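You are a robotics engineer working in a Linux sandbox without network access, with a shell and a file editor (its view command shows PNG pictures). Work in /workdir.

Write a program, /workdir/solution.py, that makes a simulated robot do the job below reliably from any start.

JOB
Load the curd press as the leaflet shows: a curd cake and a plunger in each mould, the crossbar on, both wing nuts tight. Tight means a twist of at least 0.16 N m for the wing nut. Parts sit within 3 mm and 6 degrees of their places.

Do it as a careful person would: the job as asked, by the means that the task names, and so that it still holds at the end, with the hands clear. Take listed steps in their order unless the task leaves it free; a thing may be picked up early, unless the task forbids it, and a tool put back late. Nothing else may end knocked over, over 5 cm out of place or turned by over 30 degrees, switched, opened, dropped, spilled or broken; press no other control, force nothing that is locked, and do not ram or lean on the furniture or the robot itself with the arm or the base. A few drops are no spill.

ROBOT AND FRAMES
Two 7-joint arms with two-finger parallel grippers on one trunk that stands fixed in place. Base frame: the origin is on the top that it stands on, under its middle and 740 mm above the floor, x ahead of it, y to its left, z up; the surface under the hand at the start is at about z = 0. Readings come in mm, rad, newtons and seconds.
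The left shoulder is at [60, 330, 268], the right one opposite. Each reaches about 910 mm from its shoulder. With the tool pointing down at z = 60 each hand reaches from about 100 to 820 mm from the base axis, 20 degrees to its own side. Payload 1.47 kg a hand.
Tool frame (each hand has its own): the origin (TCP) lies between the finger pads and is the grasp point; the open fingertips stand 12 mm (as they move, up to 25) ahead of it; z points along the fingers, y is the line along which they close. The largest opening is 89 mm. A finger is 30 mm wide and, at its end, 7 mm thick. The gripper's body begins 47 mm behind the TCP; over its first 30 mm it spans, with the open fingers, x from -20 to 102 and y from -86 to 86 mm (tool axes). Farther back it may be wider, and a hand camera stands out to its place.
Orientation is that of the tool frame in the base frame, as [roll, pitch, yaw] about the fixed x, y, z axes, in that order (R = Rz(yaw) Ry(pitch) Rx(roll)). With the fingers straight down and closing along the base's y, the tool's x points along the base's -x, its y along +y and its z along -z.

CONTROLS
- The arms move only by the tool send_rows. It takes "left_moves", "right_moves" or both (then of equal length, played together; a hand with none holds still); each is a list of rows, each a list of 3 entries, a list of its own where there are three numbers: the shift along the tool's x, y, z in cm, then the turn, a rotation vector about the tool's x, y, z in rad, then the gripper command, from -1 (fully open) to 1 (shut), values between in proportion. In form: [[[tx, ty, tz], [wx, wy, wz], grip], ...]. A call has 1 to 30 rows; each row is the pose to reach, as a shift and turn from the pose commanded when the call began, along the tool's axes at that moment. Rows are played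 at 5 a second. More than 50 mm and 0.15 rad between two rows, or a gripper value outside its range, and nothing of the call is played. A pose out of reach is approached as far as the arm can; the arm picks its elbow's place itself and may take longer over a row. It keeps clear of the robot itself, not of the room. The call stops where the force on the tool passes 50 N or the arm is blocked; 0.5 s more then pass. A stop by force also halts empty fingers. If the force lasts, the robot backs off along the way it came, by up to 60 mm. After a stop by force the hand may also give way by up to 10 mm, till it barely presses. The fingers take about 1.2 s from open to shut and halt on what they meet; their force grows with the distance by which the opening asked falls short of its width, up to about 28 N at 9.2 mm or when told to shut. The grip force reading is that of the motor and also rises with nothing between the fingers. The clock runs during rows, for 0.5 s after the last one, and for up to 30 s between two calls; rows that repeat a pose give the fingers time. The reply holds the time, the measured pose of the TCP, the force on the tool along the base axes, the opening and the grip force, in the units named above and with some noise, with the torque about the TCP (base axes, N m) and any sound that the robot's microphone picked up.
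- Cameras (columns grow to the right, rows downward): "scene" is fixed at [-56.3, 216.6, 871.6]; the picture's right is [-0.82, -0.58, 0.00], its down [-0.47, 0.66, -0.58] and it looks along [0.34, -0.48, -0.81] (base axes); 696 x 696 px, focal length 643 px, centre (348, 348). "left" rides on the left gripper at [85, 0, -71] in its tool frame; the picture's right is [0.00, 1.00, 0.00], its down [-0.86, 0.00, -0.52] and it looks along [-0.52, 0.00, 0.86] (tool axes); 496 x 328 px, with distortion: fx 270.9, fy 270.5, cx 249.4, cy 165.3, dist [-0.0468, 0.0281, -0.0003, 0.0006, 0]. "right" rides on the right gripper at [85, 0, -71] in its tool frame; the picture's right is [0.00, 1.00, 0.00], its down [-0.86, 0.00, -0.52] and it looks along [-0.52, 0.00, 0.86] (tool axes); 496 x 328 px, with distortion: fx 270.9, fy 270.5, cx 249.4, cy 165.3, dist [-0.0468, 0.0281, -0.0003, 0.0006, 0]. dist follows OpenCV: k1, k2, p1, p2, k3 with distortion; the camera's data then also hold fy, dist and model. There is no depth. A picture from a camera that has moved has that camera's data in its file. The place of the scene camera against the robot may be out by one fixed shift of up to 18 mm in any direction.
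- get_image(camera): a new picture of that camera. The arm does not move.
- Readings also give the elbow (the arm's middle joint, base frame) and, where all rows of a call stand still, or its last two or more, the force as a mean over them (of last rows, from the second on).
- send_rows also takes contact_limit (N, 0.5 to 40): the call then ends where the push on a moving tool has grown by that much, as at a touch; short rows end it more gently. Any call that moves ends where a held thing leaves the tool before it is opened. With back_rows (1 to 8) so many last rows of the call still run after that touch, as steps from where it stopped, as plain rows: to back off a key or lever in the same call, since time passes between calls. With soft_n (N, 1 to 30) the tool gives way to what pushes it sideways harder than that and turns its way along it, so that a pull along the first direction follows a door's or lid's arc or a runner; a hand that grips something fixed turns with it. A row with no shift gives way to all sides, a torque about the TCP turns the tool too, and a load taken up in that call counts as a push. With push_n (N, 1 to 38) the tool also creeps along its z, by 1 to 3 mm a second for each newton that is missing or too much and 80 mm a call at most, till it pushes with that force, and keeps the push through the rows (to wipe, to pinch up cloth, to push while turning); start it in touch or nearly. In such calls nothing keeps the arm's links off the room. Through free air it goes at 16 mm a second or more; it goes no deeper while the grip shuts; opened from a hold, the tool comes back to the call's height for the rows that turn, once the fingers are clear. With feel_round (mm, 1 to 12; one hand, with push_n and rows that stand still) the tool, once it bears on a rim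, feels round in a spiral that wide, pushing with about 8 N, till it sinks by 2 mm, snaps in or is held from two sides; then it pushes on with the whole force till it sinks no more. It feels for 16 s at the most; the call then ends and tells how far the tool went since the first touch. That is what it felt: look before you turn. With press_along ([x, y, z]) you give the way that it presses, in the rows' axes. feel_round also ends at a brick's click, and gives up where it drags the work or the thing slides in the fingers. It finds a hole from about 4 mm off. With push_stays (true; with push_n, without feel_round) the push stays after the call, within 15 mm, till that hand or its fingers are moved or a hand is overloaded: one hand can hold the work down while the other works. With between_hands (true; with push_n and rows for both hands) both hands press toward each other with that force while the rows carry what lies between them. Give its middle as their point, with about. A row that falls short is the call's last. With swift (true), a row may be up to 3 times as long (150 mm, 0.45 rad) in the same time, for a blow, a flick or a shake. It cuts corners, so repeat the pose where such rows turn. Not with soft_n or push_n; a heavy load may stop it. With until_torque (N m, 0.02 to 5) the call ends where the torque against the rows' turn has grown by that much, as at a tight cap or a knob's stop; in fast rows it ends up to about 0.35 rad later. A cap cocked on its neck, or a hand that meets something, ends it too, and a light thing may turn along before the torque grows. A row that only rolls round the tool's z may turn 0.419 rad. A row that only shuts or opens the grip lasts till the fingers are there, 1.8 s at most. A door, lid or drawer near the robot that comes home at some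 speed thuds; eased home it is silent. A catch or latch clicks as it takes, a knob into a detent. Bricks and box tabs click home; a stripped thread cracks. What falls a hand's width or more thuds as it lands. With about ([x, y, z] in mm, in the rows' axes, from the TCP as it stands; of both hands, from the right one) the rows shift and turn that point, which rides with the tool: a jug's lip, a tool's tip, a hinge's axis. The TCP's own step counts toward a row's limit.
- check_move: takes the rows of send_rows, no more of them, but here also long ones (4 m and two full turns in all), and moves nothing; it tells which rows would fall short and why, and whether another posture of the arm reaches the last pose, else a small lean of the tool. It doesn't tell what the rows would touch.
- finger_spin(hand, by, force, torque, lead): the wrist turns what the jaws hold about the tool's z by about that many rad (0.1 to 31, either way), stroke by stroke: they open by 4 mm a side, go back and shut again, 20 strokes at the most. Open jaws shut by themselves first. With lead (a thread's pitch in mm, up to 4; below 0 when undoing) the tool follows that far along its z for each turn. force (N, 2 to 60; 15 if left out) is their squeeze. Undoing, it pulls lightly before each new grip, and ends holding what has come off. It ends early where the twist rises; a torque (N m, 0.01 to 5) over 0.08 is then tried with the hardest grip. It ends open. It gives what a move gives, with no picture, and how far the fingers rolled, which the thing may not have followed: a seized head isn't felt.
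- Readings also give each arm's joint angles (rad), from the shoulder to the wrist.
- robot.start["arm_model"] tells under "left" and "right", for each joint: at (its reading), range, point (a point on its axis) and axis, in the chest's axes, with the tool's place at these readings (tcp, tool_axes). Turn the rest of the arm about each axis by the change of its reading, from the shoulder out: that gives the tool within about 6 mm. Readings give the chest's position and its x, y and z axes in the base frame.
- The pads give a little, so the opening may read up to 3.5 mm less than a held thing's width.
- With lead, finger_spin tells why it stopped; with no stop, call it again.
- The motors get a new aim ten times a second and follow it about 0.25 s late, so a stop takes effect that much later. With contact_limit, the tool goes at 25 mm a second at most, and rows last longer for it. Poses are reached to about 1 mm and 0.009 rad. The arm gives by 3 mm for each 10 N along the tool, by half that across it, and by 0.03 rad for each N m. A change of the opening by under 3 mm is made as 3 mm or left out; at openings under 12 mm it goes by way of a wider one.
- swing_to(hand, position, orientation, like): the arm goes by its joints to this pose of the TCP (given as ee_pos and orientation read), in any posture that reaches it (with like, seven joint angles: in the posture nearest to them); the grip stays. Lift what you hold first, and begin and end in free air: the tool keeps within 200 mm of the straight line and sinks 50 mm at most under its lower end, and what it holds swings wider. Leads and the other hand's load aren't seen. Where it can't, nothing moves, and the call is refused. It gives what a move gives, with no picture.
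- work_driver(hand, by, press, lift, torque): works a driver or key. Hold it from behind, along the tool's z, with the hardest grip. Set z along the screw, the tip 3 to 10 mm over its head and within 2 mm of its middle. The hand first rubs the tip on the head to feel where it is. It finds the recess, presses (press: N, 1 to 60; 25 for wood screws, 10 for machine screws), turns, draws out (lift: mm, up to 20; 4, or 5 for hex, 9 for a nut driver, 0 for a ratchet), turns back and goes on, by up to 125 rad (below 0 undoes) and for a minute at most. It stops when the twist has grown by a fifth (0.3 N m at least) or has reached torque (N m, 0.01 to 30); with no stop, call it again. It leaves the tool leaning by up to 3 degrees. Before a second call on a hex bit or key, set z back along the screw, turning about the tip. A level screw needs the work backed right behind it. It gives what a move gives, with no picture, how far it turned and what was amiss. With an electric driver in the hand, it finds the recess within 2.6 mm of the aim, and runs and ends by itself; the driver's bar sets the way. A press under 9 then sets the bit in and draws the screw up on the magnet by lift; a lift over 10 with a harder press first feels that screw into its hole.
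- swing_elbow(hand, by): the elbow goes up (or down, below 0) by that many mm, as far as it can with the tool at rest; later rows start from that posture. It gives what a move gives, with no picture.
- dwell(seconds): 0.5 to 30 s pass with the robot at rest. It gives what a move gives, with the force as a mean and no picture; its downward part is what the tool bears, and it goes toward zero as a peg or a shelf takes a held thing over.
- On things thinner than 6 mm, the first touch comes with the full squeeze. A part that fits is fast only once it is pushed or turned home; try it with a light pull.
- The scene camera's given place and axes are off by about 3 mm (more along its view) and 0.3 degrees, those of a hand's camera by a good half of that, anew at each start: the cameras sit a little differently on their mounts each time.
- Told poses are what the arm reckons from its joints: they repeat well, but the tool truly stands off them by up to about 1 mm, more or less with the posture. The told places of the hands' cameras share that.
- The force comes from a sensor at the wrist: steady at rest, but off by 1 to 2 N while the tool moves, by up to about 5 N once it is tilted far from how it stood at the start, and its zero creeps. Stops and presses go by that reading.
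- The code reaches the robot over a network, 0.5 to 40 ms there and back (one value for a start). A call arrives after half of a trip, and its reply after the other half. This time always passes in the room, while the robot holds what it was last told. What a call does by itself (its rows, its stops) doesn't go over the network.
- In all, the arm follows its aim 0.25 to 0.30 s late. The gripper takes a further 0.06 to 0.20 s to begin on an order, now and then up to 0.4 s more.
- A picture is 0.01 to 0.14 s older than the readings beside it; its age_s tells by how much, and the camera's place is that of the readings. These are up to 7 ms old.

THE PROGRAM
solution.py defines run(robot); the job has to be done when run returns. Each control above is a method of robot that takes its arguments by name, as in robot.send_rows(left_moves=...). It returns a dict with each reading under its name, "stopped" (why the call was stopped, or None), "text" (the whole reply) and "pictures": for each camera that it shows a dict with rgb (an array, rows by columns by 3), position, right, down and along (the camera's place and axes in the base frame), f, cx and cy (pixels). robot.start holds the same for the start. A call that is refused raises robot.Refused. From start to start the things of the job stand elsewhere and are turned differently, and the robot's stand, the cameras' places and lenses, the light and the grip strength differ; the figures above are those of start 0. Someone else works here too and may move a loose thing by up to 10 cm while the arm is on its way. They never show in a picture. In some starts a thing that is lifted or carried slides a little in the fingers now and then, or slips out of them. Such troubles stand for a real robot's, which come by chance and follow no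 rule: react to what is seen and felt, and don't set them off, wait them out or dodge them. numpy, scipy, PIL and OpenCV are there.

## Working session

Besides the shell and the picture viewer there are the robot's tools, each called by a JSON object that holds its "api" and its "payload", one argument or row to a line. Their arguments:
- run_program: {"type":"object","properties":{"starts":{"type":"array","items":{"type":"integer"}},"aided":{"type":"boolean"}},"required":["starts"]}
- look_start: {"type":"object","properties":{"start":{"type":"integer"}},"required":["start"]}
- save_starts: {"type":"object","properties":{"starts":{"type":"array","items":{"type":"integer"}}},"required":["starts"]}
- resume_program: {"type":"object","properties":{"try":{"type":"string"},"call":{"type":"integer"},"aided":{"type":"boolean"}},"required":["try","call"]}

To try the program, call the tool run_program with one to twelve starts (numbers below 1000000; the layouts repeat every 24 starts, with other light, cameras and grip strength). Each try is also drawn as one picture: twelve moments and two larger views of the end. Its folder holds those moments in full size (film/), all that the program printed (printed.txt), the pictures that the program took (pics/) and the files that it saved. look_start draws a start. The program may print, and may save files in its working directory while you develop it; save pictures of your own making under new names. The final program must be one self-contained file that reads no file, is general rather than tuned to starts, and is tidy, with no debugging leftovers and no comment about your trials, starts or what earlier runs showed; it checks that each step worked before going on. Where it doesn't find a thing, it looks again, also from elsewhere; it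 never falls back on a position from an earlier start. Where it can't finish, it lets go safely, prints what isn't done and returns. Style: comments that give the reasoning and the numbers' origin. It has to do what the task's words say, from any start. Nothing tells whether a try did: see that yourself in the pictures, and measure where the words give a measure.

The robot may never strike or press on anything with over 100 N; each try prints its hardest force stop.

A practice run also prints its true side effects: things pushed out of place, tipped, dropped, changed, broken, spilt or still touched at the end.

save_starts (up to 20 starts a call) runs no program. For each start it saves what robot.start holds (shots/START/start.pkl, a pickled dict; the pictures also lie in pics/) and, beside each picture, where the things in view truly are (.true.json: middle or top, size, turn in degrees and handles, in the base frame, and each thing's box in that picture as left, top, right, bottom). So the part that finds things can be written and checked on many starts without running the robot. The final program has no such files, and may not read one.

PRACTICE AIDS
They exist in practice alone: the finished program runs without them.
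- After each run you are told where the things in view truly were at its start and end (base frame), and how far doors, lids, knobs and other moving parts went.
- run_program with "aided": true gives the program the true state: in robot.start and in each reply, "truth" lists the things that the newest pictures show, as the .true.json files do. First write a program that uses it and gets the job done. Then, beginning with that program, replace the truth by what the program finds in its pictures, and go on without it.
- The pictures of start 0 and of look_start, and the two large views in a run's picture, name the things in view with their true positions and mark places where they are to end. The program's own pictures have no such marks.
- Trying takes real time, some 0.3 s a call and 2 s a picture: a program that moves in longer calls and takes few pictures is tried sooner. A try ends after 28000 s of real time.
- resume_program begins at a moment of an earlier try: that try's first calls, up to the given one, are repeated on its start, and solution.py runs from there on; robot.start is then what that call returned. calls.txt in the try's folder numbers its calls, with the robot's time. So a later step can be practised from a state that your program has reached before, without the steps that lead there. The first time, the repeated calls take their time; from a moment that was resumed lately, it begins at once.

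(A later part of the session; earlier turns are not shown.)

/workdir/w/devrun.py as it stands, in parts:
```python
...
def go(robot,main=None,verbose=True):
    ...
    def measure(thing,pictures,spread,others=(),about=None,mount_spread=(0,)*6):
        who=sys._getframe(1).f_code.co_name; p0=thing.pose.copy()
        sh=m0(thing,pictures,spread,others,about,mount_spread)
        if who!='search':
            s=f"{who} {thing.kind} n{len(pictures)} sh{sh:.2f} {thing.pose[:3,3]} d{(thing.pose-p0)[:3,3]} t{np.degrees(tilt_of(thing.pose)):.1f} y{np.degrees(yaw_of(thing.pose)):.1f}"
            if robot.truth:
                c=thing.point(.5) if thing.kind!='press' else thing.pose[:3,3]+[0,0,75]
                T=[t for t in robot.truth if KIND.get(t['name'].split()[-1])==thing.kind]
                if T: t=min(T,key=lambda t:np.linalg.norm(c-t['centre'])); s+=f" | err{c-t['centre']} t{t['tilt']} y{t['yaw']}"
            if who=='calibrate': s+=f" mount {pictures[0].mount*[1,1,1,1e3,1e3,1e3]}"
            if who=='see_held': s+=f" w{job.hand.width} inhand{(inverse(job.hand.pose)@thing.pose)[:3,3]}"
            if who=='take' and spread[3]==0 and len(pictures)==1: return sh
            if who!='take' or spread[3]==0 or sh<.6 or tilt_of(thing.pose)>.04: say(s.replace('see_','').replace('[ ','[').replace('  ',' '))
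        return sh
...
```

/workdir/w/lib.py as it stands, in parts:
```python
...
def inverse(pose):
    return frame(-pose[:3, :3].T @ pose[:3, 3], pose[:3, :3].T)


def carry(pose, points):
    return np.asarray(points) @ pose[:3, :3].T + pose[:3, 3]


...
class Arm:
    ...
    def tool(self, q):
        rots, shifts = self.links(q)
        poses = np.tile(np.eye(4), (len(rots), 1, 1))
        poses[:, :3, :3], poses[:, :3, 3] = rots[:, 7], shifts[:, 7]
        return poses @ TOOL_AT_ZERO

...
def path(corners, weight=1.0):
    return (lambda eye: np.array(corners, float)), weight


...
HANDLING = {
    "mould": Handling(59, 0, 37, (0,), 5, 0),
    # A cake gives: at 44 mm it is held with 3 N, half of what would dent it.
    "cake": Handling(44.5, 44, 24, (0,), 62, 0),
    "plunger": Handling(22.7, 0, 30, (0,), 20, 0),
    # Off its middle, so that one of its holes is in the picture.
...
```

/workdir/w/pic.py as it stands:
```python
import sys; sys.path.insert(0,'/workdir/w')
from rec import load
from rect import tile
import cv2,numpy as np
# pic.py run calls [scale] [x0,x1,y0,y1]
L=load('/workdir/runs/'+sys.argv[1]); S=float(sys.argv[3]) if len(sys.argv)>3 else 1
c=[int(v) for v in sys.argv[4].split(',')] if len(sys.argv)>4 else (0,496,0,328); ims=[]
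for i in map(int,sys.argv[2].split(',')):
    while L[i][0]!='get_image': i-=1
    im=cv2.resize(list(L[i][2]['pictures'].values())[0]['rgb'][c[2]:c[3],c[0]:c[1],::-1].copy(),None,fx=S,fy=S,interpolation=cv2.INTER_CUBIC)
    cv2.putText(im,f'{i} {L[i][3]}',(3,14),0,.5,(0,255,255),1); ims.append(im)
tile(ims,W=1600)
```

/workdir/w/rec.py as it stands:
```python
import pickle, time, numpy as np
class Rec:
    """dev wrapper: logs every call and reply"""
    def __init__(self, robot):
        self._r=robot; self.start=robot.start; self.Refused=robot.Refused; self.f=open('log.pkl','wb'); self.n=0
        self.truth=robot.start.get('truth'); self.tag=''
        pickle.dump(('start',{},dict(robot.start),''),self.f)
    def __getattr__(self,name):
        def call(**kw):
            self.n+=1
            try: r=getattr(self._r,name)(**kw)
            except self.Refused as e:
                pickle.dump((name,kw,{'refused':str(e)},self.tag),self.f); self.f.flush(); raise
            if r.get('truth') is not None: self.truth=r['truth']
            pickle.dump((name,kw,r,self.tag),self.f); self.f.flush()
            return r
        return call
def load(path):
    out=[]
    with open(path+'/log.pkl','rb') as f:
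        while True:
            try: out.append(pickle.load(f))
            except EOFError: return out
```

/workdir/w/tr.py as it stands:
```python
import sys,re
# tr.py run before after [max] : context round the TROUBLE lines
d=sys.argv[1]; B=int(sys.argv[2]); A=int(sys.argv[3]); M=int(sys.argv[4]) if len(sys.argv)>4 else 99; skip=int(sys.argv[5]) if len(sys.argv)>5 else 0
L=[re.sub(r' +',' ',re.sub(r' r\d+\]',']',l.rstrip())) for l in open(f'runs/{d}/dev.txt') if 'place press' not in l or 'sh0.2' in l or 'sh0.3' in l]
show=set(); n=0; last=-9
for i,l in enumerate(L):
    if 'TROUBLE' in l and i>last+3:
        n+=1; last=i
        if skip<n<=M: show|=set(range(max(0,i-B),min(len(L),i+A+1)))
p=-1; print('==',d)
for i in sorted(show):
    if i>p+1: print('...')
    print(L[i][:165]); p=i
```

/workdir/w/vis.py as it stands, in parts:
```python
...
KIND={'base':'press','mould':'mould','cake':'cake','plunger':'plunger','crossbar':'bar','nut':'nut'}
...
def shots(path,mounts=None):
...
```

```bash
cd /workdir && ls runs | tail -15; ls runs/033_start9; python3 w/tr.py 033_start9 6 2 2; python3 w/tr.py 033_start10 6 2 6; python3 w/tr.py 033_start17 8 3 3
```

```text
030_start1
031_start1
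032_start1
033_start0
033_start10
033_start11
033_start14
033_start17
033_start2
033_start3
033_start4
033_start5
033_start6
033_start8
033_start9
calls.txt
dev.txt
film
film.png
log.pkl
pics
printed.txt
solution.py
== 033_start9
...
[76 111s] held mould n1 sh0.78 [199.2 -285.8 41.5] d[-0. -0.1 0.4] t0.1 y45.3 | err[0.2 0.2 0.5] t0 y75.0 w59.2 inhand[-0.5 0.5 59.3]
[76 111s] held mould n1 sh0.81 [199.5 -285.4 41.6] d[0.3 0.2 0.6] t0.3 y45.3 | err[0.4 0.4 0.6] t0 y75.0 w59.2 inhand[-0. 0.5 59.2]
[76 111s] held mould n1 sh0.81 [199.5 -285.4 41.6] d[0.3 0.2 0.6] t0.3 y45.3 | err[0.4 0.4 0.6] t0 y75.0 w59.2 inhand[-0. 0.5 59.2]
[78 114s] line {'contact_limit': 3} short 2.4 [ 198.7 -285.4 85.1] goal [ 198.5 -285. 82.8] F [ 0.1 -0.5 0.3] stopped in row 7 (right hand): the force on the tool ch
[83 119s] check mould n1 sh0.79 [198.9 -286.1 25.9] d[0.6 -0.4 -0.1] t0.1 y45.3 | err[0.9 -0.1 -0.1] t0 y75.0
[85 122s] put ok
[85 122s] plan TROUBLE no mould is in reach
[85 122s] fetch TROUBLE no mould is in reach
[88 128s] clear_hand ok
[104 147s] survey [('press', [198.0, -243.0, 0.0], 0), ('leaflet', [503.0, -248.0, 140.0], 60), ('bar', [153.0, 20.0, 18.0], 6), ('mould', [183.0, -430.0, 9.0], 19),
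[104 147s] plan TROUBLE no mould is in reach
[104 147s] fetch TROUBLE no mould is in reach
[105 156s] clear_hand ok
== 033_start10
...
[195 268s] held cake n1 sh0.37 [201.3 -199.6 70.6] d[-0.3 2.6 -0.6] t6.9 y-84.9 | err[-0.4 -2.1 0.5] t13 y-175.0 w44.4 inhand[-4.5 0.4 46.5]
[195 268s] held cake n1 sh0.55 [201.6 -196.8 70.9] d[-0. 5.3 -0.3] t13.1 y-84.9 | err[0. -1.6 0.3] t13 y-175.0 w44.4 inhand[-7.1 -0.1 45.7]
[198 272s] held cake n1 sh0.54 [202.4 -200.4 95.6] d[0.1 -3.4 -2. ] t13.1 y-84.9 | err[-0.2 -4.1 -2. ] t13 y-175.0 w44.4 inhand[-4.2 0.2 48.4]
[198 272s] held cake n1 sh0.50 [202.4 -202.2 101.5] d[0.2 -5.2 4. ] t9.4 y-84.9 | err[-0.2 -4.6 4.3] t13 y-175.0 w44.4 inhand[-1.1 0.2 43. ]
[198 272s] held cake n1 sh0.50 [202.4 -202.2 101.8] d[0.2 -5.2 4.2] t9.8 y-84.9 | err[-0.2 -4.8 4.4] t13 y-175.0 w44.4 inhand[-1.1 0.2 42.8]
[198 272s] place mould n1 sh0.71 [201.5 -201.8 25.1] d[-0.3 1.5 0. ] t0.6 y-39.7 | err[-0.5 0.9 -1. ] t0 y-17.0
[198 272s] put TROUBLE the cake has slid so far that the fingers would be in the way
[204 284s] line {'contact_limit': 3} short 3.0 [287.3 25.4 57.2] goal [287.3 25. 54.2] F [-0.5 -0.1 -0.4] stopped in row 14 (right hand): the force on the tool chang
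[207 289s] clear_hand ok
...
[398 542s] held nut n1 sh0.64 [216.1 -348.2 160.6] d[0.4 -0.2 0.3] t0.1 y125.9 | err[1.1 -2.2 0.1] t0 y125.0 w41.6 inhand[1.5 2.7 30.6]
[398 542s] held nut n1 sh0.64 [216.3 -348. 160.8] d[0.6 -0. 0.5] t0.6 y125.7 | err[1.2 -2.1 0.3] t0 y125.0 w41.6 inhand[1.8 2.7 30.4]
[398 542s] held nut n1 sh0.64 [216.3 -348. 160.8] d[0.6 -0. 0.5] t0.6 y125.7 | err[1.2 -2.1 0.3] t0 y125.0 w41.6 inhand[1.8 2.7 30.4]
[400 546s] line {'contact_limit': 3} short 5.2 [ 213.1 -347.2 178.2] goal [ 213.2 -347. 173. ] F [-0.4 -0.7 -0.2] stopped in row 9 (right hand): the force on the too
[405 550s] check nut n1 sh0.51 [215. -348.7 145.4] d[-0.2 -2. 0.1] t0.6 y125.4 | err[1.1 -1.6 -0.1] t0 y125.0
[405 550s] put ok
[406 551s] tighten TROUBLE the hand has no room to turn the wing nut
[409 554s] clear_hand ok
[410 555s] tighten TROUBLE the hand has no room to turn the wing nut
[411 557s] clear_hand ok
[412 558s] tighten TROUBLE the hand has no room to turn the wing nut
[413 560s] clear_hand ok
[414 561s] tighten TROUBLE the hand has no room to turn the wing nut
[415 563s] clear_hand ok
[416 564s] tighten TROUBLE the hand has no room to turn the wing nut
[417 566s] clear_hand ok
[418 567s] tighten TROUBLE the hand has no room to turn the wing nut
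== 033_start17
...
[215 289s] held cake n1 sh0.81 [224.6 -211.5 98. ] d[0.1 0. 0.1] t0.2 y-60.2 | err[1.5 -3.6 10. ] t27 y-61.0 w44.4 inhand[-0.3 0.6 38.6]
[215 289s] place mould n1 sh0.85 [224.6 -211.4 25.6] d[-0.1 -0.2 -0. ] t0.2 y-74.9 | err[-0.4 1.5 -0.4] t0 y-17.0
[217 291s] line {'contact_limit': 3} short 6.2 [ 217. -195.9 124.7] goal [ 216.4 -195.2 118.4] F [ 0. -0.5 -0.2] stopped in row 4 (right hand): the force on the tool
[220 294s] held cake n1 sh0.79 [224.9 -210.7 98.8] d[0.4 0.1 0.2] t0.2 y-60.2 | err[1.9 -3.8 9.8] t27 y-61.0 w44.4 inhand[-0. 0.1 38.4]
[220 294s] held cake n1 sh0.79 [224.9 -210.7 98.8] d[0.4 0.1 0.2] t0.2 y-60.2 | err[1.9 -3.8 9.8] t27 y-61.0 w44.4 inhand[-0. 0.1 38.4]
[220 294s] held cake n1 sh0.79 [224.9 -210.7 98.8] d[0.4 0.1 0.2] t0.2 y-60.2 | err[1.9 -3.8 9.8] t27 y-61.0 w44.4 inhand[-0. 0.1 38.4]
[220 294s] place mould n1 sh0.87 [224.8 -211.5 25.6] d[0.1 -0.4 -0. ] t0.2 y-74.9 | err[-0.3 1.4 -0.4] t0 y-17.0
[222 296s] line {'contact_limit': 3} short 3.8 [ 216.7 -197.4 122.3] goal [ 216.1 -196.9 118.4] F [ 0.2 -0.8 -0.1] stopped in row 5 (right hand): the force on the to
[223 297s] put TROUBLE the cake will not go on
[226 301s] EVENT clear_hand send_rows ['heard: thud'] [ 216.1 -197. 219.9] 58.4
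[228 303s] clear_hand ok
[280 377s] survey [('press', [224.0, -254.0, 0.0], 0), ('leaflet', [479.0, -244.0, 137.0], 60), ('bar', [166.0, 29.0, 17.0], 4), ('plunger', [222.0, -544.0, 11.0], 1
[280 377s] plan TROUBLE no cake is in reach
[280 377s] fetch TROUBLE no cake is in reach
[281 386s] clear_hand ok
[335 465s] survey [('press', [224.0, -254.0, 0.0], 0), ('leaflet', [479.0, -244.0, 137.0], 60), ('bar', [166.0, 29.0, 17.0], 3), ('plunger', [316.0, -546.0, 11.0], 1
[335 465s] plan TROUBLE no cake is in reach
[335 465s] fetch TROUBLE no cake is in reach
[336 478s] clear_hand ok
[390 562s] survey [('press', [224.0, -254.0, 0.0], 0), ('leaflet', [479.0, -244.0, 137.0], 60), ('bar', [166.0, 29.0, 17.0], 3), ('plunger', [222.0, -543.0, 11.0], 1
```

View /workdir/start0/pics/000_scene.png

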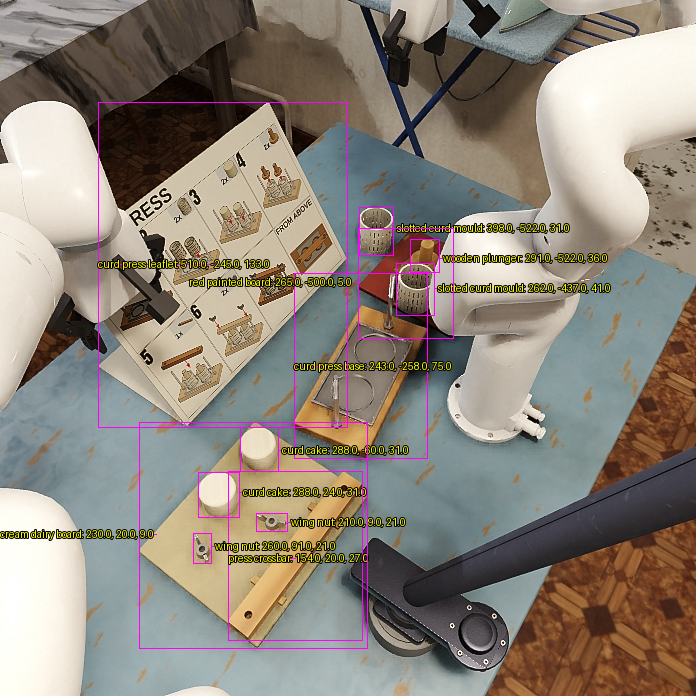

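```bash
cd /workdir && grep -n "cake" runs/033_start17/dev.txt | sed -n 1,70p | sed -E 's/ +/ /g; s/ r[0-9]+\]/]/' | cut -c1-170
```

```text
1:[26 31s] survey [('press', [225.0, -254.0, 0.0], 0), ('leaflet', [479.0, -244.0, 137.0], 60), ('bar', [166.0, 28.0, 17.0], 5), ('mould', [404.0, -507.0, 0.0], 0), ('mou
42:[103 146s] plan ('cake', (43, 0, 26)) right [ 347.6 -121. -0.7] yaw -90 [ 2.6 -0.7 -1.4 2. 2.4 -1.4 -0.2]
43:[110 157s] take cake n2 sh0.71 [345.7 -120.5 -0.2] d[0. -0. -0.] t0.0 y-90.0 | err[-1.3 1.5 -0.2] t0 y-119.0
45:[113 163s] EVENT fetch cake send_rows [] stopped in row 1 (right hand): the held thing left the tool; the commanded pose [ 346. -120.6 48. ] 47.6
48:[124 176s] held cake n1 sh0.56 [345. -119.8 185.3] d[-0.4 1.1 0. ] t0.0 y-89.9 | err[-1. 2.2 0.3] t0 y-120.0 w44.0 inhand[-0.7 0.4 48.2]
49:[124 176s] held cake n1 sh0.57 [344.9 -119.4 185.2] d[-0.5 1.5 -0.1] t1.1 y-89.9 | err[-1.1 2.1 0.2] t0 y-120.0 w44.0 inhand[-1.1 0.4 48.3]
50:[124 176s] held cake n1 sh0.45 [345. -121.7 186.3] d[-0.4 -0.8 1. ] t9.6 y-89.8 | err[-1. 3.7 1. ] t0 y-120.0 w44.0 inhand[1.2 0.3 47.2]
51:[127 181s] held cake n1 sh0.55 [223.5 -297.3 184.7] d[-0.6 0. -0.3] t0.3 y-119.7 | err[-0.5 1.8 -0.3] t0 y-150.0 w44.0 inhand[-0.4 0.9 48.5]
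52:[127 181s] held cake n1 sh0.54 [223. -298.2 185.2] d[-1.2 -0.9 0.2] t3.8 y-119.7 | err[-0.4 2. 0.2] t0 y-150.0 w44.0 inhand[0.7 0.9 48. ]
53:[127 181s] held cake n1 sh0.54 [223. -298.2 185.2] d[-1.2 -0.9 0.2] t3.9 y-119.7 | err[-0.4 2.1 0.2] t0 y-150.0 w44.0 inhand[0.7 0.9 48. ]
56:[130 183s] held cake n1 sh0.53 [224.6 -298.1 98.6] d[-0.2 -0.5 0.6] t0.3 y-119.7 | err[-0.5 1. -0.4] t0 y-150.0 w44.0 inhand[0.1 0.9 47.9]
57:[130 183s] held cake n1 sh0.53 [224.1 -299. 99. ] d[-0.8 -1.4 1.1] t3.9 y-119.7 | err[-0.3 1.3 -0. ] t0 y-150.0 w44.0 inhand[1.2 0.9 47.5]
58:[130 183s] held cake n1 sh0.53 [224.1 -299. 99. ] d[-0.8 -1.4 1.1] t3.9 y-119.7 | err[-0.3 1.3 -0. ] t0 y-150.0 w44.0 inhand[1.2 0.9 47.5]
62:[134 189s] held cake n1 sh0.39 [224.9 -297.4 66.2] d[0.1 0.4 -0.2] t0.3 y-119.7 | err[-1.2 1.6 0.2] t0 y-150.0 w44.0 inhand[-0.2 1. 48.2]
63:[134 189s] held cake n1 sh0.39 [224.8 -297.9 66.3] d[-0. -0.1 -0.2] t3.6 y-119.7 | err[-0.7 2.3 0.2] t0 y-150.0 w44.0 inhand[0.2 0.9 48.1]
64:[134 189s] held cake n1 sh0.52 [226. -294.8 68.1] d[1.2 3. 1.6] t15.7 y-119.7 | err[-2.9 -0.7 1.3] t0 y-150.0 w44.0 inhand[-3. 1.3 46.3]
65:[137 192s] held cake n1 sh0.44 [225.7 -296.2 100.8] d[-0.4 -1.5 0.6] t15.7 y-119.7 | err[-3.2 -2.1 2. ] t0 y-150.0 w44.0 inhand[-1.6 0.9 45.7]
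66:[137 192s] held cake n1 sh0.48 [225.5 -296.2 99.5] d[-0.6 -1.5 -0.7] t11.4 y-119.7 | err[-2.6 -0.8 1.1] t0 y-150.0 w44.0 inhand[-1.5 1. 47. ]
67:[137 192s] held cake n1 sh0.71 [224.7 -297.6 106.9] d[-1.4 -2.8 6.8] t27.0 y-119.7 | err[-6.1 -6.8 6.6] t0 y-150.0 w44.0 inhand[0.1 1.1 39.6]
71:[141 198s] held cake n1 sh0.77 [224.5 -297.6 83.9] d[-0.2 0.1 0.6] t0.2 y-119.7 | err[-3.5 -3.6 9.9] t27 y-153.0 w44.0 inhand[0.5 1.3 39.1]
72:[141 198s] held cake n1 sh0.65 [222.3 -300.5 89.3] d[-2.5 -2.8 6. ] t1.7 y-119.7 | err[-5.5 -6. 15.3] t27 y-153.0 w44.0 inhand[6.1 1.8 35.9]
73:[141 198s] held cake n1 sh0.66 [221.8 -302.2 90. ] d[-3. -4.5 6.7] t4.6 y-119.7 | err[-5.5 -6.7 15.9] t27 y-153.0 w44.0 inhand[7.9 1.5 36.1]
74:[146 202s] check cake n1 sh0.44 [222.8 -296.8 25.3] d[-1. 0.3 -0.7] t0.7 y-119.7 | err[-1.2 -3.1 -0.7] t0 y-163.0
85:[168 232s] centre_cake ok
86:[168 232s] plan ('cake', (-43, 0, 26)) right [309. 7.5 8. ] yaw -60 [ 0.3 0.5 0.9 1.6 2.8 -1.3 -0.8]
87:[176 242s] take cake n2 sh0.76 [307.8 8.8 9.4] d[-0.2 -0.1 0. ] t0.0 y-60.0 | err[-1.2 0.8 -0.6] t0 y-60.0
91:[186 256s] held cake n1 sh0.48 [307.3 9.1 185. ] d[-0.2 0.5 0.3] t0.1 y-60.0 | err[-0.7 2.1 0. ] t0 y-60.0 w44.4 inhand[-0.6 -0.1 48. ]
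92:[186 256s] held cake n1 sh0.52 [307. 9.4 185. ] d[-0.5 0.9 0.2] t1.9 y-60.0 | err[-0.6 1.9 -0. ] t0 y-60.0 w44.4 inhand[-1.1 -0. 48. ]
93:[186 256s] held cake n1 sh0.52 [307. 9.5 185. ] d[-0.5 0.9 0.2] t1.9 y-60.0 | err[-0.6 1.9 -0. ] t0 y-60.0 w44.4 inhand[-1.1 -0. 48. ]
94:[190 262s] held cake n1 sh0.50 [223.6 -211.4 184.9] d[-0.5 -0.1 -0. ] t0.2 y-60.1 | err[-1.4 1.6 -0.1] t0 y-60.0 w44.4 inhand[-0.8 0.4 48. ]
95:[190 262s] held cake n1 sh0.52 [223.4 -211.2 184.9] d[-0.7 0.2 -0. ] t1.3 y-60.1 | err[-1.3 1.4 -0.1] t0 y-60.0 w44.4 inhand[-1.1 0.5 48. ]
96:[190 262s] held cake n1 sh0.52 [223.4 -211.2 184.9] d[-0.7 0.2 -0. ] t1.3 y-60.1 | err[-1.3 1.4 -0.1] t0 y-60.0 w44.4 inhand[-1.1 0.5 48. ]
99:[193 264s] held cake n1 sh0.53 [225.3 -211.9 98.3] d[0.2 -0.1 -0.1] t0.2 y-60.1 | err[-0.7 1.2 -0.7] t0 y-60.0 w44.4 inhand[-0.6 0.3 48.1]
100:[193 264s] held cake n1 sh0.55 [225.1 -211.6 98.3] d[0.1 0.2 -0.1] t1.0 y-60.1 | err[-0.6 1.1 -0.7] t0 y-60.0 w44.4 inhand[-0.9 0.3 48.1]
101:[193 264s] held cake n1 sh0.56 [225.1 -211.6 98.3] d[0.1 0.2 -0.1] t1.0 y-60.1 | err[-0.6 1.1 -0.7] t0 y-60.0 w44.4 inhand[-0.9 0.3 48.1]
105:[197 270s] held cake n1 sh0.46 [224.4 -211.3 66.1] d[-0.2 0.3 -0.3] t0.2 y-60.1 | err[-1.5 1.8 -0.9] t0 y-60.0 w44.4 inhand[-0.9 0.3 48.4]
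106:[197 270s] held cake n1 sh0.53 [224. -210.7 65.9] d[-0.5 0.9 -0.5] t1.7 y-60.1 | err[-1.6 1.8 -1.1] t0 y-60.0 w44.4 inhand[-1.7 0.3 48.6]
107:[197 270s] held cake n1 sh0.62 [222.5 -208.3 68.2] d[-2.1 3.2 1.8] t17.3 y-60.1 | err[-0.4 -0.7 0.2] t0 y-60.0 w44.4 inhand[-4.5 0.5 46.3]
108:[200 274s] held cake n1 sh0.45 [224. -210.7 102.2] d[1.5 -1.7 1.6] t17.3 y-60.1 | err[1.1 -3. 2.2] t0 y-60.0 w44.4 inhand[-2.2 0. 44.7]
109:[200 274s] held cake n1 sh0.51 [224.1 -210.9 100.2] d[1.6 -2. -0.3] t10.8 y-60.1 | err[0.1 -1.3 0.9] t0 y-60.0 w44.4 inhand[-1.9 0.1 46.6]
110:[200 274s] held cake n1 sh0.60 [224.6 -212.1 107.7] d[2.1 -3.2 7.2] t27.1 y-60.2 | err[3.4 -7.4 6.4] t0 y-60.0 w44.4 inhand[-0.6 0.3 39.2]
114:[205 280s] held cake n1 sh0.81 [224.9 -211.9 99.8] d[-0.2 -0. 0.4] t0.2 y-60.1 | err[1.9 -4. 9.8] t27 y-61.0 w44.4 inhand[-0.5 0.5 38.8]
115:[205 280s] held cake n1 sh0.80 [224.9 -211.9 99.8] d[-0.2 -0. 0.4] t0.2 y-60.1 | err[1.9 -4. 9.8] t27 y-61.0 w44.4 inhand[-0.5 0.5 38.7]
116:[205 280s] held cake n1 sh0.80 [225.8 -213.8 101. ] d[0.7 -1.9 1.7] t2.9 y-60.2 | err[2.2 -5. 11. ] t27 y-61.0 w44.4 inhand[1.9 0.6 38.6]
120:[210 285s] held cake n1 sh0.80 [225.8 -211.9 97.9] d[-0.1 -0.2 0.2] t0.2 y-60.1 | err[1.8 -4. 9.9] t27 y-61.0 w44.4 inhand[-0.3 0.7 38.7]
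121:[210 285s] held cake n1 sh0.80 [225.8 -211.9 97.9] d[-0.1 -0.2 0.2] t0.2 y-60.1 | err[1.8 -4. 9.9] t27 y-61.0 w44.4 inhand[-0.3 0.7 38.7]
122:[210 285s] held cake n1 sh0.80 [225.8 -211.9 97.9] d[-0.1 -0.2 0.2] t0.2 y-60.1 | err[1.8 -4. 9.9] t27 y-61.0 w44.4 inhand[-0.3 0.7 38.7]
126:[215 289s] held cake n1 sh0.81 [224.6 -211.5 98. ] d[0.1 -0. 0.1] t0.2 y-60.2 | err[1.6 -3.6 10. ] t27 y-61.0 w44.4 inhand[-0.2 0.6 38.6]
127:[215 289s] held cake n1 sh0.81 [224.6 -211.5 98. ] d[0.1 0. 0.1] t0.2 y-60.2 | err[1.5 -3.6 10. ] t27 y-61.0 w44.4 inhand[-0.3 0.6 38.6]
128:[215 289s] held cake n1 sh0.81 [224.6 -211.5 98. ] d[0.1 0. 0.1] t0.2 y-60.2 | err[1.5 -3.6 10. ] t27 y-61.0 w44.4 inhand[-0.3 0.6 38.6]
132:[220 294s] held cake n1 sh0.79 [224.9 -210.7 98.8] d[0.4 0.1 0.2] t0.2 y-60.2 | err[1.9 -3.8 9.8] t27 y-61.0 w44.4 inhand[-0. 0.1 38.4]
133:[220 294s] held cake n1 sh0.79 [224.9 -210.7 98.8] d[0.4 0.1 0.2] t0.2 y-60.2 | err[1.9 -3.8 9.8] t27 y-61.0 w44.4 inhand[-0. 0.1 38.4]
134:[220 294s] held cake n1 sh0.79 [224.9 -210.7 98.8] d[0.4 0.1 0.2] t0.2 y-60.2 | err[1.9 -3.8 9.8] t27 y-61.0 w44.4 inhand[-0. 0.1 38.4]
138:[223 297s] put TROUBLE the cake will not go on
141:[280 377s] survey [('press', [224.0, -254.0, 0.0], 0), ('leaflet', [479.0, -244.0, 137.0], 60), ('bar', [166.0, 29.0, 17.0], 4), ('plunger', [222.0, -544.0, 11.0], 1)
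142:[280 377s] plan TROUBLE no cake is in reach
143:[280 377s] fetch TROUBLE no cake is in reach
145:[335 465s] survey [('press', [224.0, -254.0, 0.0], 0), ('leaflet', [479.0, -244.0, 137.0], 60), ('bar', [166.0, 29.0, 17.0], 3), ('plunger', [316.0, -546.0, 11.0], 1)
146:[335 465s] plan TROUBLE no cake is in reach
147:[335 465s] fetch TROUBLE no cake is in reach
149:[390 562s] survey [('press', [224.0, -254.0, 0.0], 0), ('leaflet', [479.0, -244.0, 137.0], 60), ('bar', [166.0, 29.0, 17.0], 3), ('plunger', [222.0, -543.0, 11.0], 1)
150:[390 562s] plan TROUBLE no cake is in reach
151:[390 562s] fetch TROUBLE no cake is in reach
153:[445 658s] survey [('press', [224.0, -254.0, 0.0], 0), ('leaflet', [479.0, -244.0, 137.0], 60), ('bar', [166.0, 29.0, 17.0], 4), ('plunger', [222.0, -543.0, 11.0], 1)
154:[445 658s] plan TROUBLE no cake is in reach
155:[445 658s] fetch TROUBLE no cake is in reach
157:[500 753s] survey [('press', [224.0, -254.0, 0.0], 0), ('leaflet', [479.0, -244.0, 137.0], 60), ('bar', [166.0, 29.0, 17.0], 3), ('plunger', [222.0, -543.0, 10.0], 1)
158:[500 753s] plan TROUBLE no cake is in reach
159:[500 753s] fetch TROUBLE no cake is in reach
```

```bash
cd /workdir && grep -n "cake" runs/033_start10/dev.txt | sed -n 1,60p | sed -E 's/ +/ /g; s/ r[0-9]+\]/]/' | cut -c1-170
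```

```text
1:[24 30s] survey [('press', [203.0, -246.0, 0.0], 0), ('leaflet', [509.0, -258.0, 136.0], 60), ('bar', [150.0, 21.0, 18.0], 6), ('mould', [339.0, -451.0, 9.0], 1), ('mou
42:[100 144s] plan ('cake', (43, 0, 26)) right [ 336.4 -141.7 -0.6] yaw -30 [ 2.5 -0.7 -1.4 2. 2.5 -1.3 -1.3]
43:[107 155s] take cake n2 sh0.69 [336.6 -143.5 -0.9] d[-0. 0.4 -0. ] t0.0 y-30.0 | err[-1.4 -0.5 -0.9] t0 y111.0
47:[117 168s] held cake n1 sh0.45 [335.9 -144.5 184.4] d[-0.5 -1.1 -0.2] t0.0 y-29.9 | err[-1.1 -0.5 -1.6] t0 y111.0 w44.8 inhand[0. 1.2 48.4]
48:[117 168s] held cake n1 sh0.43 [336.6 -144.8 184.2] d[0.2 -1.4 -0.4] t4.4 y-29.9 | err[-1.8 -0. -1.8] t0 y111.0 w44.8 inhand[0.8 1.1 48.6]
49:[117 168s] held cake n1 sh0.42 [336.6 -144.8 184.1] d[0.2 -1.4 -0.5] t4.5 y-29.9 | err[-1.8 -0. -1.9] t0 y111.0 w44.8 inhand[0.8 1.1 48.7]
50:[120 173s] held cake n1 sh0.49 [208.3 -289.8 185.7] d[-0.4 -0.2 0.7] t0.2 y-24.8 | err[-1.7 -0.8 -0.3] t0 y116.0 w44.8 inhand[-0.2 1.5 47.8]
51:[120 173s] held cake n1 sh0.53 [209.3 -290.4 186.3] d[0.6 -0.9 1.2] t3.8 y-24.9 | err[-2. -0.9 0.2] t0 y116.0 w44.8 inhand[1. 1.7 47.2]
52:[120 173s] held cake n1 sh0.52 [209.3 -290.4 186.2] d[0.6 -0.8 1.1] t3.8 y-24.9 | err[-2. -0.8 0.2] t0 y116.0 w44.8 inhand[1. 1.7 47.3]
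55:[123 175s] held cake n1 sh0.54 [208.5 -290.3 98.5] d[0.5 -0.1 -0.2] t0.2 y-24.8 | err[-1.4 -1.3 -0.5] t0 y116.0 w44.8 inhand[0.3 1.4 47.9]
56:[123 175s] held cake n1 sh0.56 [209.6 -291.2 99.2] d[1.7 -1. 0.6] t3.3 y-24.8 | err[-1.5 -1.6 0.2] t0 y116.0 w44.8 inhand[1.7 1.7 47.2]
57:[123 175s] held cake n1 sh0.56 [209.7 -291.2 99.2] d[1.7 -1. 0.6] t3.4 y-24.8 | err[-1.5 -1.6 0.2] t0 y116.0 w44.8 inhand[1.7 1.7 47.2]
61:[127 181s] held cake n1 sh0.49 [207.4 -290. 65.4] d[-0.9 0.5 -0.7] t0.2 y-24.8 | err[-1.6 -1. -1.6] t0 y116.0 w44.8 inhand[-0.7 1.3 48.7]
62:[127 181s] held cake n1 sh0.52 [207.5 -290.2 65.3] d[-0.8 0.3 -0.9] t2.8 y-24.8 | err[-2.5 -0.7 -1.8] t0 y116.0 w44.8 inhand[-0.6 1.4 48.8]
63:[127 181s] held cake n1 sh0.54 [204.3 -288.3 67.8] d[-4. 2.2 1.6] t18.6 y-24.9 | err[1.4 -2.1 -0.3] t0 y116.0 w44.8 inhand[-4.2 1.1 46.3]
64:[132 186s] check cake n1 sh0.57 [210.6 -292.2 24.3] d[1.6 -2.3 -1.7] t1.1 y-24.8 | err[0.5 -2.9 -1.7] t0 y120.0
75:[155 215s] centre_cake ok
76:[155 215s] plan ('cake', (-43, 0, 26)) right [285.6 24.9 9.3] yaw -90 [ 0.4 0.5 0.9 1.6 2.7 -1.3 -0.2]
77:[164 228s] take cake n2 sh0.64 [287.3 25. 9.5] d[-0.2 -0.2 0.1] t0.0 y-90.0 | err[-0.7 1. -0.5] t0 y-180.0
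81:[177 245s] held cake n1 sh0.53 [286.9 26.6 182.9] d[-0.3 1.8 -1.2] t0.0 y-90.0 | err[-1.1 2.6 -2.1] t0 y-180.0 w44.4 inhand[-1.4 0.3 49.6]
82:[177 245s] held cake n1 sh0.56 [286.8 27. 182.9] d[-0.3 2.2 -1.2] t1.4 y-90.0 | err[-1.2 2.4 -2.1] t0 y-180.0 w44.4 inhand[-1.8 0.4 49.6]
83:[177 245s] held cake n1 sh0.51 [286.8 25.7 182.7] d[-0.3 0.9 -1.4] t4.7 y-90.0 | err[-1.2 3.5 -2.4] t0 y-180.0 w44.4 inhand[-0.5 0.3 49.8]
84:[181 251s] held cake n1 sh0.46 [203.6 -206.6 185.5] d[0.3 -0.5 0.6] t0.3 y-84.8 | err[-0.5 1.4 -1.5] t0 y-175.0 w44.4 inhand[-0.9 0.1 49. ]
85:[181 251s] held cake n1 sh0.46 [203.6 -206.5 185.6] d[0.3 -0.4 0.6] t0.3 y-84.8 | err[-0.5 1.4 -1.4] t0 y-175.0 w44.4 inhand[-1. 0.1 49. ]
86:[181 251s] held cake n1 sh0.36 [203.7 -208. 186.3] d[0.4 -1.9 1.3] t10.6 y-84.9 | err[-0.7 3.9 -1.1] t0 y-175.0 w44.4 inhand[0.5 0.1 48.3]
89:[184 254s] held cake n1 sh0.51 [202.7 -202.6 98.4] d[-0.5 -0.3 0.2] t0.3 y-84.8 | err[-1.4 1.4 -0.6] t0 y-175.0 w44.4 inhand[-0.6 0.6 48.8]
90:[184 254s] held cake n1 sh0.50 [202.7 -203. 98.4] d[-0.4 -0.7 0.3] t1.9 y-84.9 | err[-1.4 1.7 -0.6] t0 y-175.0 w44.4 inhand[-0.2 0.5 48.8]
91:[184 254s] held cake n1 sh0.45 [202.8 -203.6 98.7] d[-0.3 -1.3 0.5] t4.6 y-84.9 | err[-1.5 2.1 -0.4] t0 y-175.0 w44.4 inhand[0.4 0.5 48.5]
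95:[188 259s] held cake n1 sh0.34 [202.2 -201.4 64.8] d[-0.1 0.9 -0.3] t0.3 y-84.8 | err[-0.9 2.6 -1.2] t0 y-175.0 w44.4 inhand[-1.5 0.6 49.1]
96:[188 259s] held cake n1 sh0.46 [201.1 -197.7 62.2] d[-1.2 4.6 -2.9] t1.7 y-84.8 | err[-2.1 6.9 -3.9] t0 y-175.0 w44.4 inhand[-5.3 1.4 51.7]
97:[188 259s] held cake n1 sh0.58 [201.8 -189. 64. ] d[-0.4 13.4 -1.1] t25.1 y-84.7 | err[-0.5 6.1 -4. ] t0 y-175.0 w44.4 inhand[-13.9 -0.2 49.9]
98:[191 263s] held cake n1 sh0.16 [202.2 -191.8 98.6] d[0.5 -2.8 1.6] t25.1 y-84.7 | err[-0.1 3.4 -2.4] t0 y-175.0 w44.4 inhand[-11.1 -0.4 48.2]
99:[191 263s] held cake n1 sh0.53 [202.2 -201.1 100.3] d[ 0.5 -12.1 3.3] t12.8 y-84.8 | err[-0.4 -1.7 0.8] t0 y-175.0 w44.4 inhand[-1.8 0.4 46.6]
100:[191 263s] held cake n1 sh0.53 [202.3 -201.1 100.2] d[ 0.5 -12.2 3.2] t12.2 y-84.8 | err[-0.4 -1.6 0.7] t0 y-175.0 w44.4 inhand[-1.8 0.4 46.7]
104:[195 268s] held cake n1 sh0.44 [201.7 -201. 69.2] d[0.1 1.2 -1.9] t0.1 y-84.9 | err[-0.3 -1. -0.8] t13 y-175.0 w44.4 inhand[-3.4 0.2 48.2]
105:[195 268s] held cake n1 sh0.37 [201.3 -199.6 70.6] d[-0.3 2.6 -0.6] t6.9 y-84.9 | err[-0.4 -2.1 0.5] t13 y-175.0 w44.4 inhand[-4.5 0.4 46.5]
106:[195 268s] held cake n1 sh0.55 [201.6 -196.8 70.9] d[-0. 5.3 -0.3] t13.1 y-84.9 | err[0. -1.6 0.3] t13 y-175.0 w44.4 inhand[-7.1 -0.1 45.7]
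107:[198 272s] held cake n1 sh0.54 [202.4 -200.4 95.6] d[0.1 -3.4 -2. ] t13.1 y-84.9 | err[-0.2 -4.1 -2. ] t13 y-175.0 w44.4 inhand[-4.2 0.2 48.4]
108:[198 272s] held cake n1 sh0.50 [202.4 -202.2 101.5] d[0.2 -5.2 4. ] t9.4 y-84.9 | err[-0.2 -4.6 4.3] t13 y-175.0 w44.4 inhand[-1.1 0.2 43. ]
109:[198 272s] held cake n1 sh0.50 [202.4 -202.2 101.8] d[0.2 -5.2 4.2] t9.8 y-84.9 | err[-0.2 -4.8 4.4] t13 y-175.0 w44.4 inhand[-1.1 0.2 42.8]
112:[198 272s] put TROUBLE the cake has slid so far that the fingers would be in the way
115:[223 309s] survey [('press', [206.0, -247.0, 0.0], 0), ('leaflet', [509.0, -258.0, 136.0], 60), ('bar', [152.0, 19.0, 19.0], 6), ('plunger', [237.0, -557.0, 16.0], 1)
116:[223 309s] plan ('cake', (-43, 0, 26)) right [287.5 21. 9.4] yaw 120 [ 0.3 0.5 1. 1.6 2.7 -1.3 2.4]
117:[227 318s] take cake n1 sh0.76 [292.9 19.5 0. ] d[5.4 -1.5 -9.3] t3.5 y-90.1 | err[ 4.1 -3.5 -10. ] t0 y-180.0
118:[227 318s] take cake n1 sh0.75 [293.7 19.1 -0.6] d[0.8 -0.4 -0.6] t4.4 y-90.2 | err[ 4.5 -3.8 -10.6] t0 y-180.0
119:[230 321s] take cake n1 sh0.52 [293.7 19.9 3.4] d[2. -0.9 4.5] t2.4 y120.0 | err[5. -3.6 -6.7] t0 y-180.0
120:[230 321s] take cake n2 sh0.53 [292.8 20.5 4.7] d[-0.9 0.6 1.4] t2.2 y120.0 | err[4.2 -2.9 -5.3] t0 y-180.0
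121:[230 321s] take cake n2 sh0.52 [291.9 21.6 3.9] d[-1. 1.1 -0.8] t0.0 y120.0 | err[3.9 -2.4 -6.1] t0 y-180.0
125:[240 334s] held cake n1 sh0.33 [293.7 21.6 187.5] d[2. -0.5 2.8] t0.0 y120.0 | err[3.7 -4.4 -3.5] t0 y179.0 w44.1 inhand[-1.2 1.5 45.2]
126:[240 334s] held cake n1 sh0.37 [294.2 20.7 187.5] d[2.5 -1.5 2.7] t4.2 y120.0 | err[3.4 -4. -3.6] t0 y179.0 w44.1 inhand[-2.2 1.5 45.2]
127:[240 334s] held cake n1 sh0.36 [294.2 20.6 187.4] d[2.5 -1.6 2.7] t4.3 y120.0 | err[3.4 -4. -3.7] t0 y179.0 w44.1 inhand[-2.3 1.4 45.3]
128:[244 340s] held cake n1 sh0.44 [202.2 -200.7 187.5] d[0.2 3.3 2.3] t0.1 y110.2 | err[3.3 -1.7 -1.5] t0 y169.0 w44.1 inhand[1.9 2.8 42.8]
129:[244 340s] held cake n1 sh0.50 [202.4 -200.7 187.7] d[0.3 3.4 2.6] t1.9 y110.2 | err[3.2 -1. -1.3] t0 y169.0 w44.1 inhand[1.9 3. 42.6]
130:[244 340s] held cake n1 sh0.50 [202.4 -200.6 187.8] d[0.3 3.4 2.6] t1.9 y110.2 | err[3.1 -1. -1.2] t0 y169.0 w44.1 inhand[1.9 3. 42.5]
133:[247 343s] held cake n1 sh0.50 [204.3 -203.7 98. ] d[0.1 0.2 -0. ] t0.2 y110.1 | err[3.3 -0.6 -1. ] t2 y169.0 w44.1 inhand[2. 3.1 42.6]
134:[247 343s] held cake n1 sh0.51 [204.2 -203.6 98. ] d[0.1 0.3 -0. ] t0.2 y110.1 | err[3.3 -0.6 -1. ] t2 y169.0 w44.1 inhand[2.1 3.1 42.6]
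135:[247 343s] held cake n1 sh0.51 [204.2 -203.6 98. ] d[0.1 0.3 -0. ] t0.2 y110.1 | err[3.3 -0.6 -1. ] t2 y169.0 w44.1 inhand[2.1 3.1 42.6]
139:[251 348s] held cake n1 sh0.47 [204.1 -203.4 72.5] d[-0.2 0.4 0.6] t0.2 y110.0 | err[3.1 -0.4 -0.5] t2 y169.0 w44.1 inhand[2.5 3.1 42. ]
140:[251 348s] held cake n1 sh0.45 [204. -203.3 72. ] d[-0.3 0.6 0.1] t0.4 y110.0 | err[3.1 -0.4 -1. ] t2 y169.0 w44.1 inhand[2.7 3.1 42.5]
141:[251 348s] held cake n1 sh0.45 [204. -203.3 71.7] d[-0.3 0.6 -0.2] t0.6 y110.0 | err[3.1 -0.5 -1.3] t2 y169.0 w44.1 inhand[2.6 3.1 42.8]
```

```bash
cd /workdir && python3 w/pic.py 033_start10 177,184,188,191,195,198 1.6 90,410,90,328
```

```text
(no output)
```

View /workdir/w/a.png

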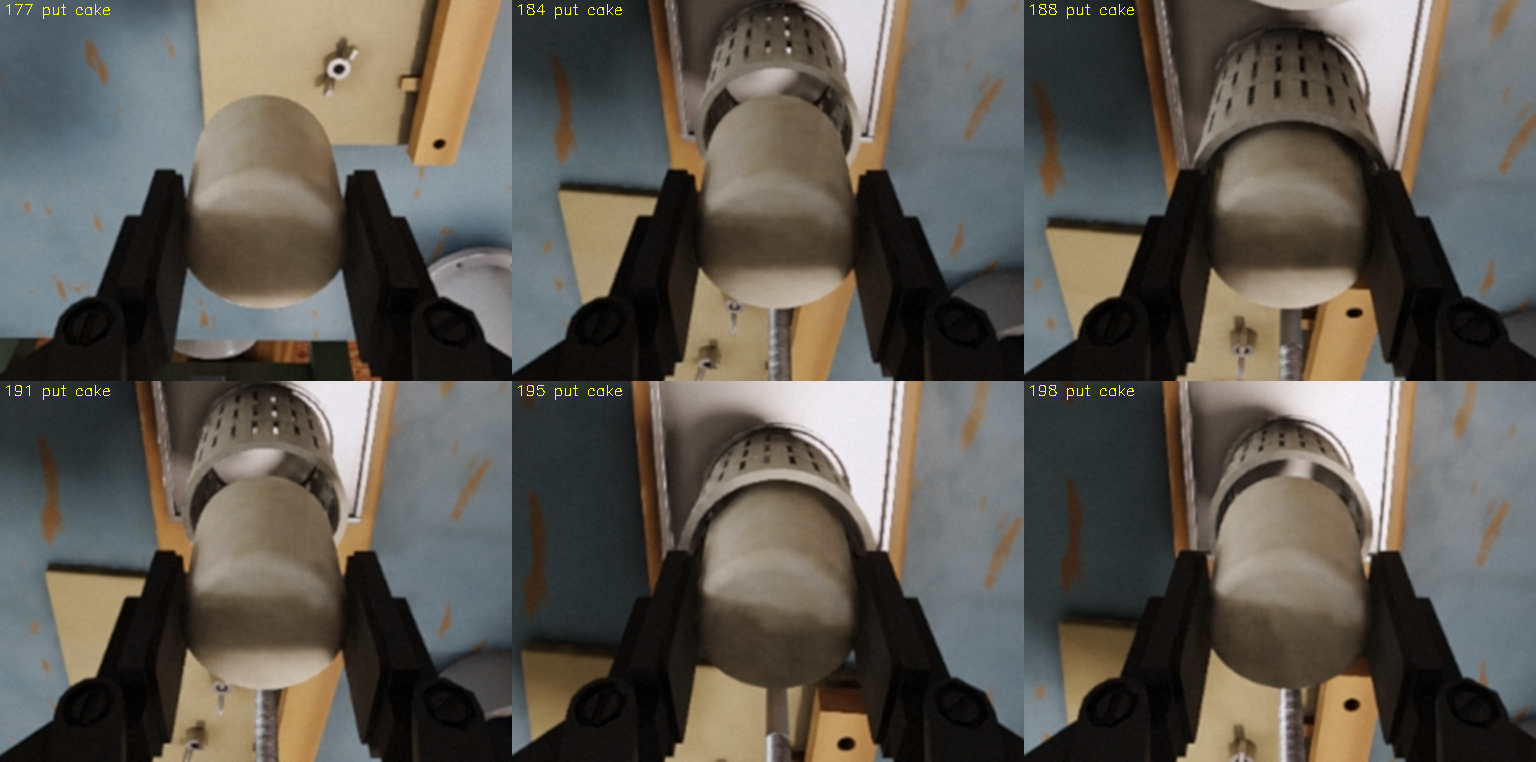

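```bash
cd /workdir && cat > w/inh.py <<'EOF'
# true pose of the held thing in tool axes for all pictures tagged put/centre_cake
import sys,glob; sys.path.insert(0,'/workdir/w')
from vis import *
np.set_printoptions(precision=1,suppress=True,linewidth=200)
pat=sys.argv[1]; want=sys.argv[2]
for d in sorted(glob.glob(f'/workdir/runs/{pat}*')):
    name=d.split('/')[-1]; out=[]
    for p in shots(name):
        if not p.tag.startswith('put') or p.width>HANDLING[p.tag.split()[1]].width+4: continue
        k=p.tag.split()[1]
        if want!='all' and k!=want: continue
        T=[t for t in p.truth if KIND.get(t['name'].split()[-1])==k]
        if not T: continue
        t=min(T,key=lambda t:np.linalg.norm(p.tool[:3,3]-t['centre'])); c=carry(inverse(p.tool),t['centre'])
        s=f"{p.call}:{k[0]} z{p.tool[2,3]:.0f} ({c[0]:.0f},{c[2]:.0f})"+(f" t{t['tilt']}" if t['tilt'] else '')
        M=[m for m in p.truth if m['name'].endswith('mould')]
        if k=='cake' and p.tool[2,3]<130 and M:
            m=min(M,key=lambda m:np.linalg.norm(np.subtract(m['centre'],t['centre']))); o=p.tool[:3,:3].T@np.r_[np.subtract(t['centre'],m['centre'])[:2],0]; s+=f" off({o[0]:.0f},{o[1]:.0f})"
        out.append(s)
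    print(name,' | '.join(out[:int(sys.argv[3]) if len(sys.argv)>3 else 99]))
EOF
python3 w/inh.py 033 cake 9; python3 w/inh.py 033_start11 all
```

```text
033_start0 150:c z233 (0,30) | 153:c z236 (0,30) t2 | 156:c z149 (1,30) t4 | 160:c z115 (1,29) t4 off(1,0) | 204:c z233 (2,27) | 274:c z233 (2,26) | 277:c z233 (1,26) t2 | 280:c z146 (2,27) t2 | 284:c z114 (2,26) t2 off(0,0)
033_start10 117:c z233 (1,26) | 120:c z234 (1,26) | 123:c z146 (1,26) | 127:c z114 (0,26) off(-0,-1) | 177:c z232 (1,27) | 181:c z235 (1,27) | 184:c z147 (1,27) | 188:c z114 (1,27) off(0,0) | 191:c z147 (1,27)
033_start11 196:c z231 (-1,27) t14 | 199:c z232 (-1,27) t2 | 202:c z148 (-1,28) t2 | 206:c z116 (-0,28) t2 off(1,-0) | 209:c z148 (-0,28) t2 | 214:c z168 (1,26) t22 | 218:c z118 (1,26) t25 off(-4,-1) | 290:c z233 (-3,28) | 294:c z234 (-2,28) t2
033_start14 149:c z233 (-0,28) | 153:c z233 (-1,27) | 156:c z146 (-1,26) | 160:c z114 (-0,27) off(-1,-1) | 205:c z231 (-1,28) t14 | 209:c z233 (-1,27) t2 | 212:c z146 (-1,26) t2 | 216:c z115 (-1,27) t2 off(-1,-0) | 219:c z146 (-1,27) t2
033_start17 124:c z234 (1,27) | 127:c z233 (1,27) | 130:c z146 (1,26) | 134:c z114 (1,27) off(-0,-1) | 137:c z146 (1,28) | 141:c z118 (1,27) t27 off(-3,-0) | 186:c z233 (2,27) | 190:c z233 (1,27) | 193:c z146 (1,26)
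033_start2 142:c z232 (2,28) | 185:c z232 (-2,26) | 188:c z233 (-2,29) t1 | 191:c z148 (-1,29) t5 | 195:c z115 (-1,30) t5 off(0,0) | 240:c z233 (-2,26) | 245:c z234 (-1,28) t2 | 248:c z147 (-1,27) t2 | 252:c z115 (-1,28) t2 off(0,0)
033_start3 119:c z233 (-0,26) | 122:c z233 (-0,26) t2 | 125:c z147 (0,27) t2 | 129:c z114 (-0,26) t2 off(-1,-1) | 173:c z233 (0,26) | 176:c z233 (1,26) t1 | 179:c z146 (-0,26) | 183:c z114 (0,26) off(1,-0) | 186:c z146 (-0,26)
033_start4 122:c z233 (-1,29) | 125:c z235 (-1,29) t2 | 128:c z149 (-0,30) t2 | 132:c z115 (-1,29) t2 off(-1,1) | 135:c z149 (-1,30) t2 | 139:c z116 (-1,29) t11 off(-2,1) | 184:c z233 (-1,28) | 187:c z234 (-0,28) | 190:c z148 (-1,28)
033_start5 143:c z233 (1,27) | 146:c z233 (1,27) t2 | 149:c z146 (1,26) t2 | 153:c z115 (1,27) t2 off(-1,0) | 199:c z233 (-2,26) | 202:c z233 (-2,26) | 205:c z146 (-2,26) | 209:c z114 (-2,26) off(1,0) | 212:c z146 (-2,25)
033_start6 137:c z233 (-1,27) | 140:c z234 (-2,27) | 143:c z144 (-1,27) t4 | 147:c z115 (-2,27) t4 off(0,0) | 150:c z145 (-1,26) t4 | 231:c z233 (-0,26) | 235:c z234 (-1,27) | 238:c z145 (-0,26) t3 | 242:c z115 (-1,26) off(1,-0)
033_start8 120:c z233 (-0,27) | 124:c z234 (1,27) | 127:c z147 (0,27) | 131:c z115 (1,27) off(0,0) | 134:c z147 (0,27) | 183:c z232 (0,27) | 187:c z232 (0,26) t2 | 190:c z145 (-0,27) t2 | 194:c z115 (0,27) t2 off(0,0)
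033_start9 
033_start11 56:m z244 (-3,42) | 96:m z243 (-3,42) | 99:m z258 (-2,43) | 102:m z114 (-2,43) | 126:m z244 (-2,203) | 163:m z243 (-2,28) | 166:m z243 (-2,28) | 169:m z99 (-2,28) | 196:c z231 (-1,27) t14 | 199:c z232 (-1,27) t2 | 202:c z148 (-1,28) t2 | 206:c z116 (-0,28) t2 off(1,-0) | 209:c z148 (-0,28) t2 | 214:c z168 (1,26) t22 | 218:c z118 (1,26) t25 off(-4,-1) | 290:c z233 (-3,28) | 294:c z234 (-2,28) t2 | 297:c z147 (-2,28) t2 | 301:c z115 (-2,28) t2 off(-1,1) | 304:c z147 (-2,28) t2 | 367:c z233 (-0,28) | 371:c z233 (-0,27) | 374:c z146 (0,27) | 378:c z114 (-0,27) off(-0,1) | 381:c z146 (-0,27) | 385:c z116 (-0,27) t11 off(-3,1) | 388:c z143 (0,27) t11 | 442:c z233 (-3,26) | 446:c z232 (-3,26) | 449:c z144 (-2,26) | 453:c z114 (-2,26) off(-1,1) | 494:p z239 (-2,29) | 497:p z239 (-3,29) | 500:p z153 (-2,29) | 523:p z240 (-3,29) t1
```

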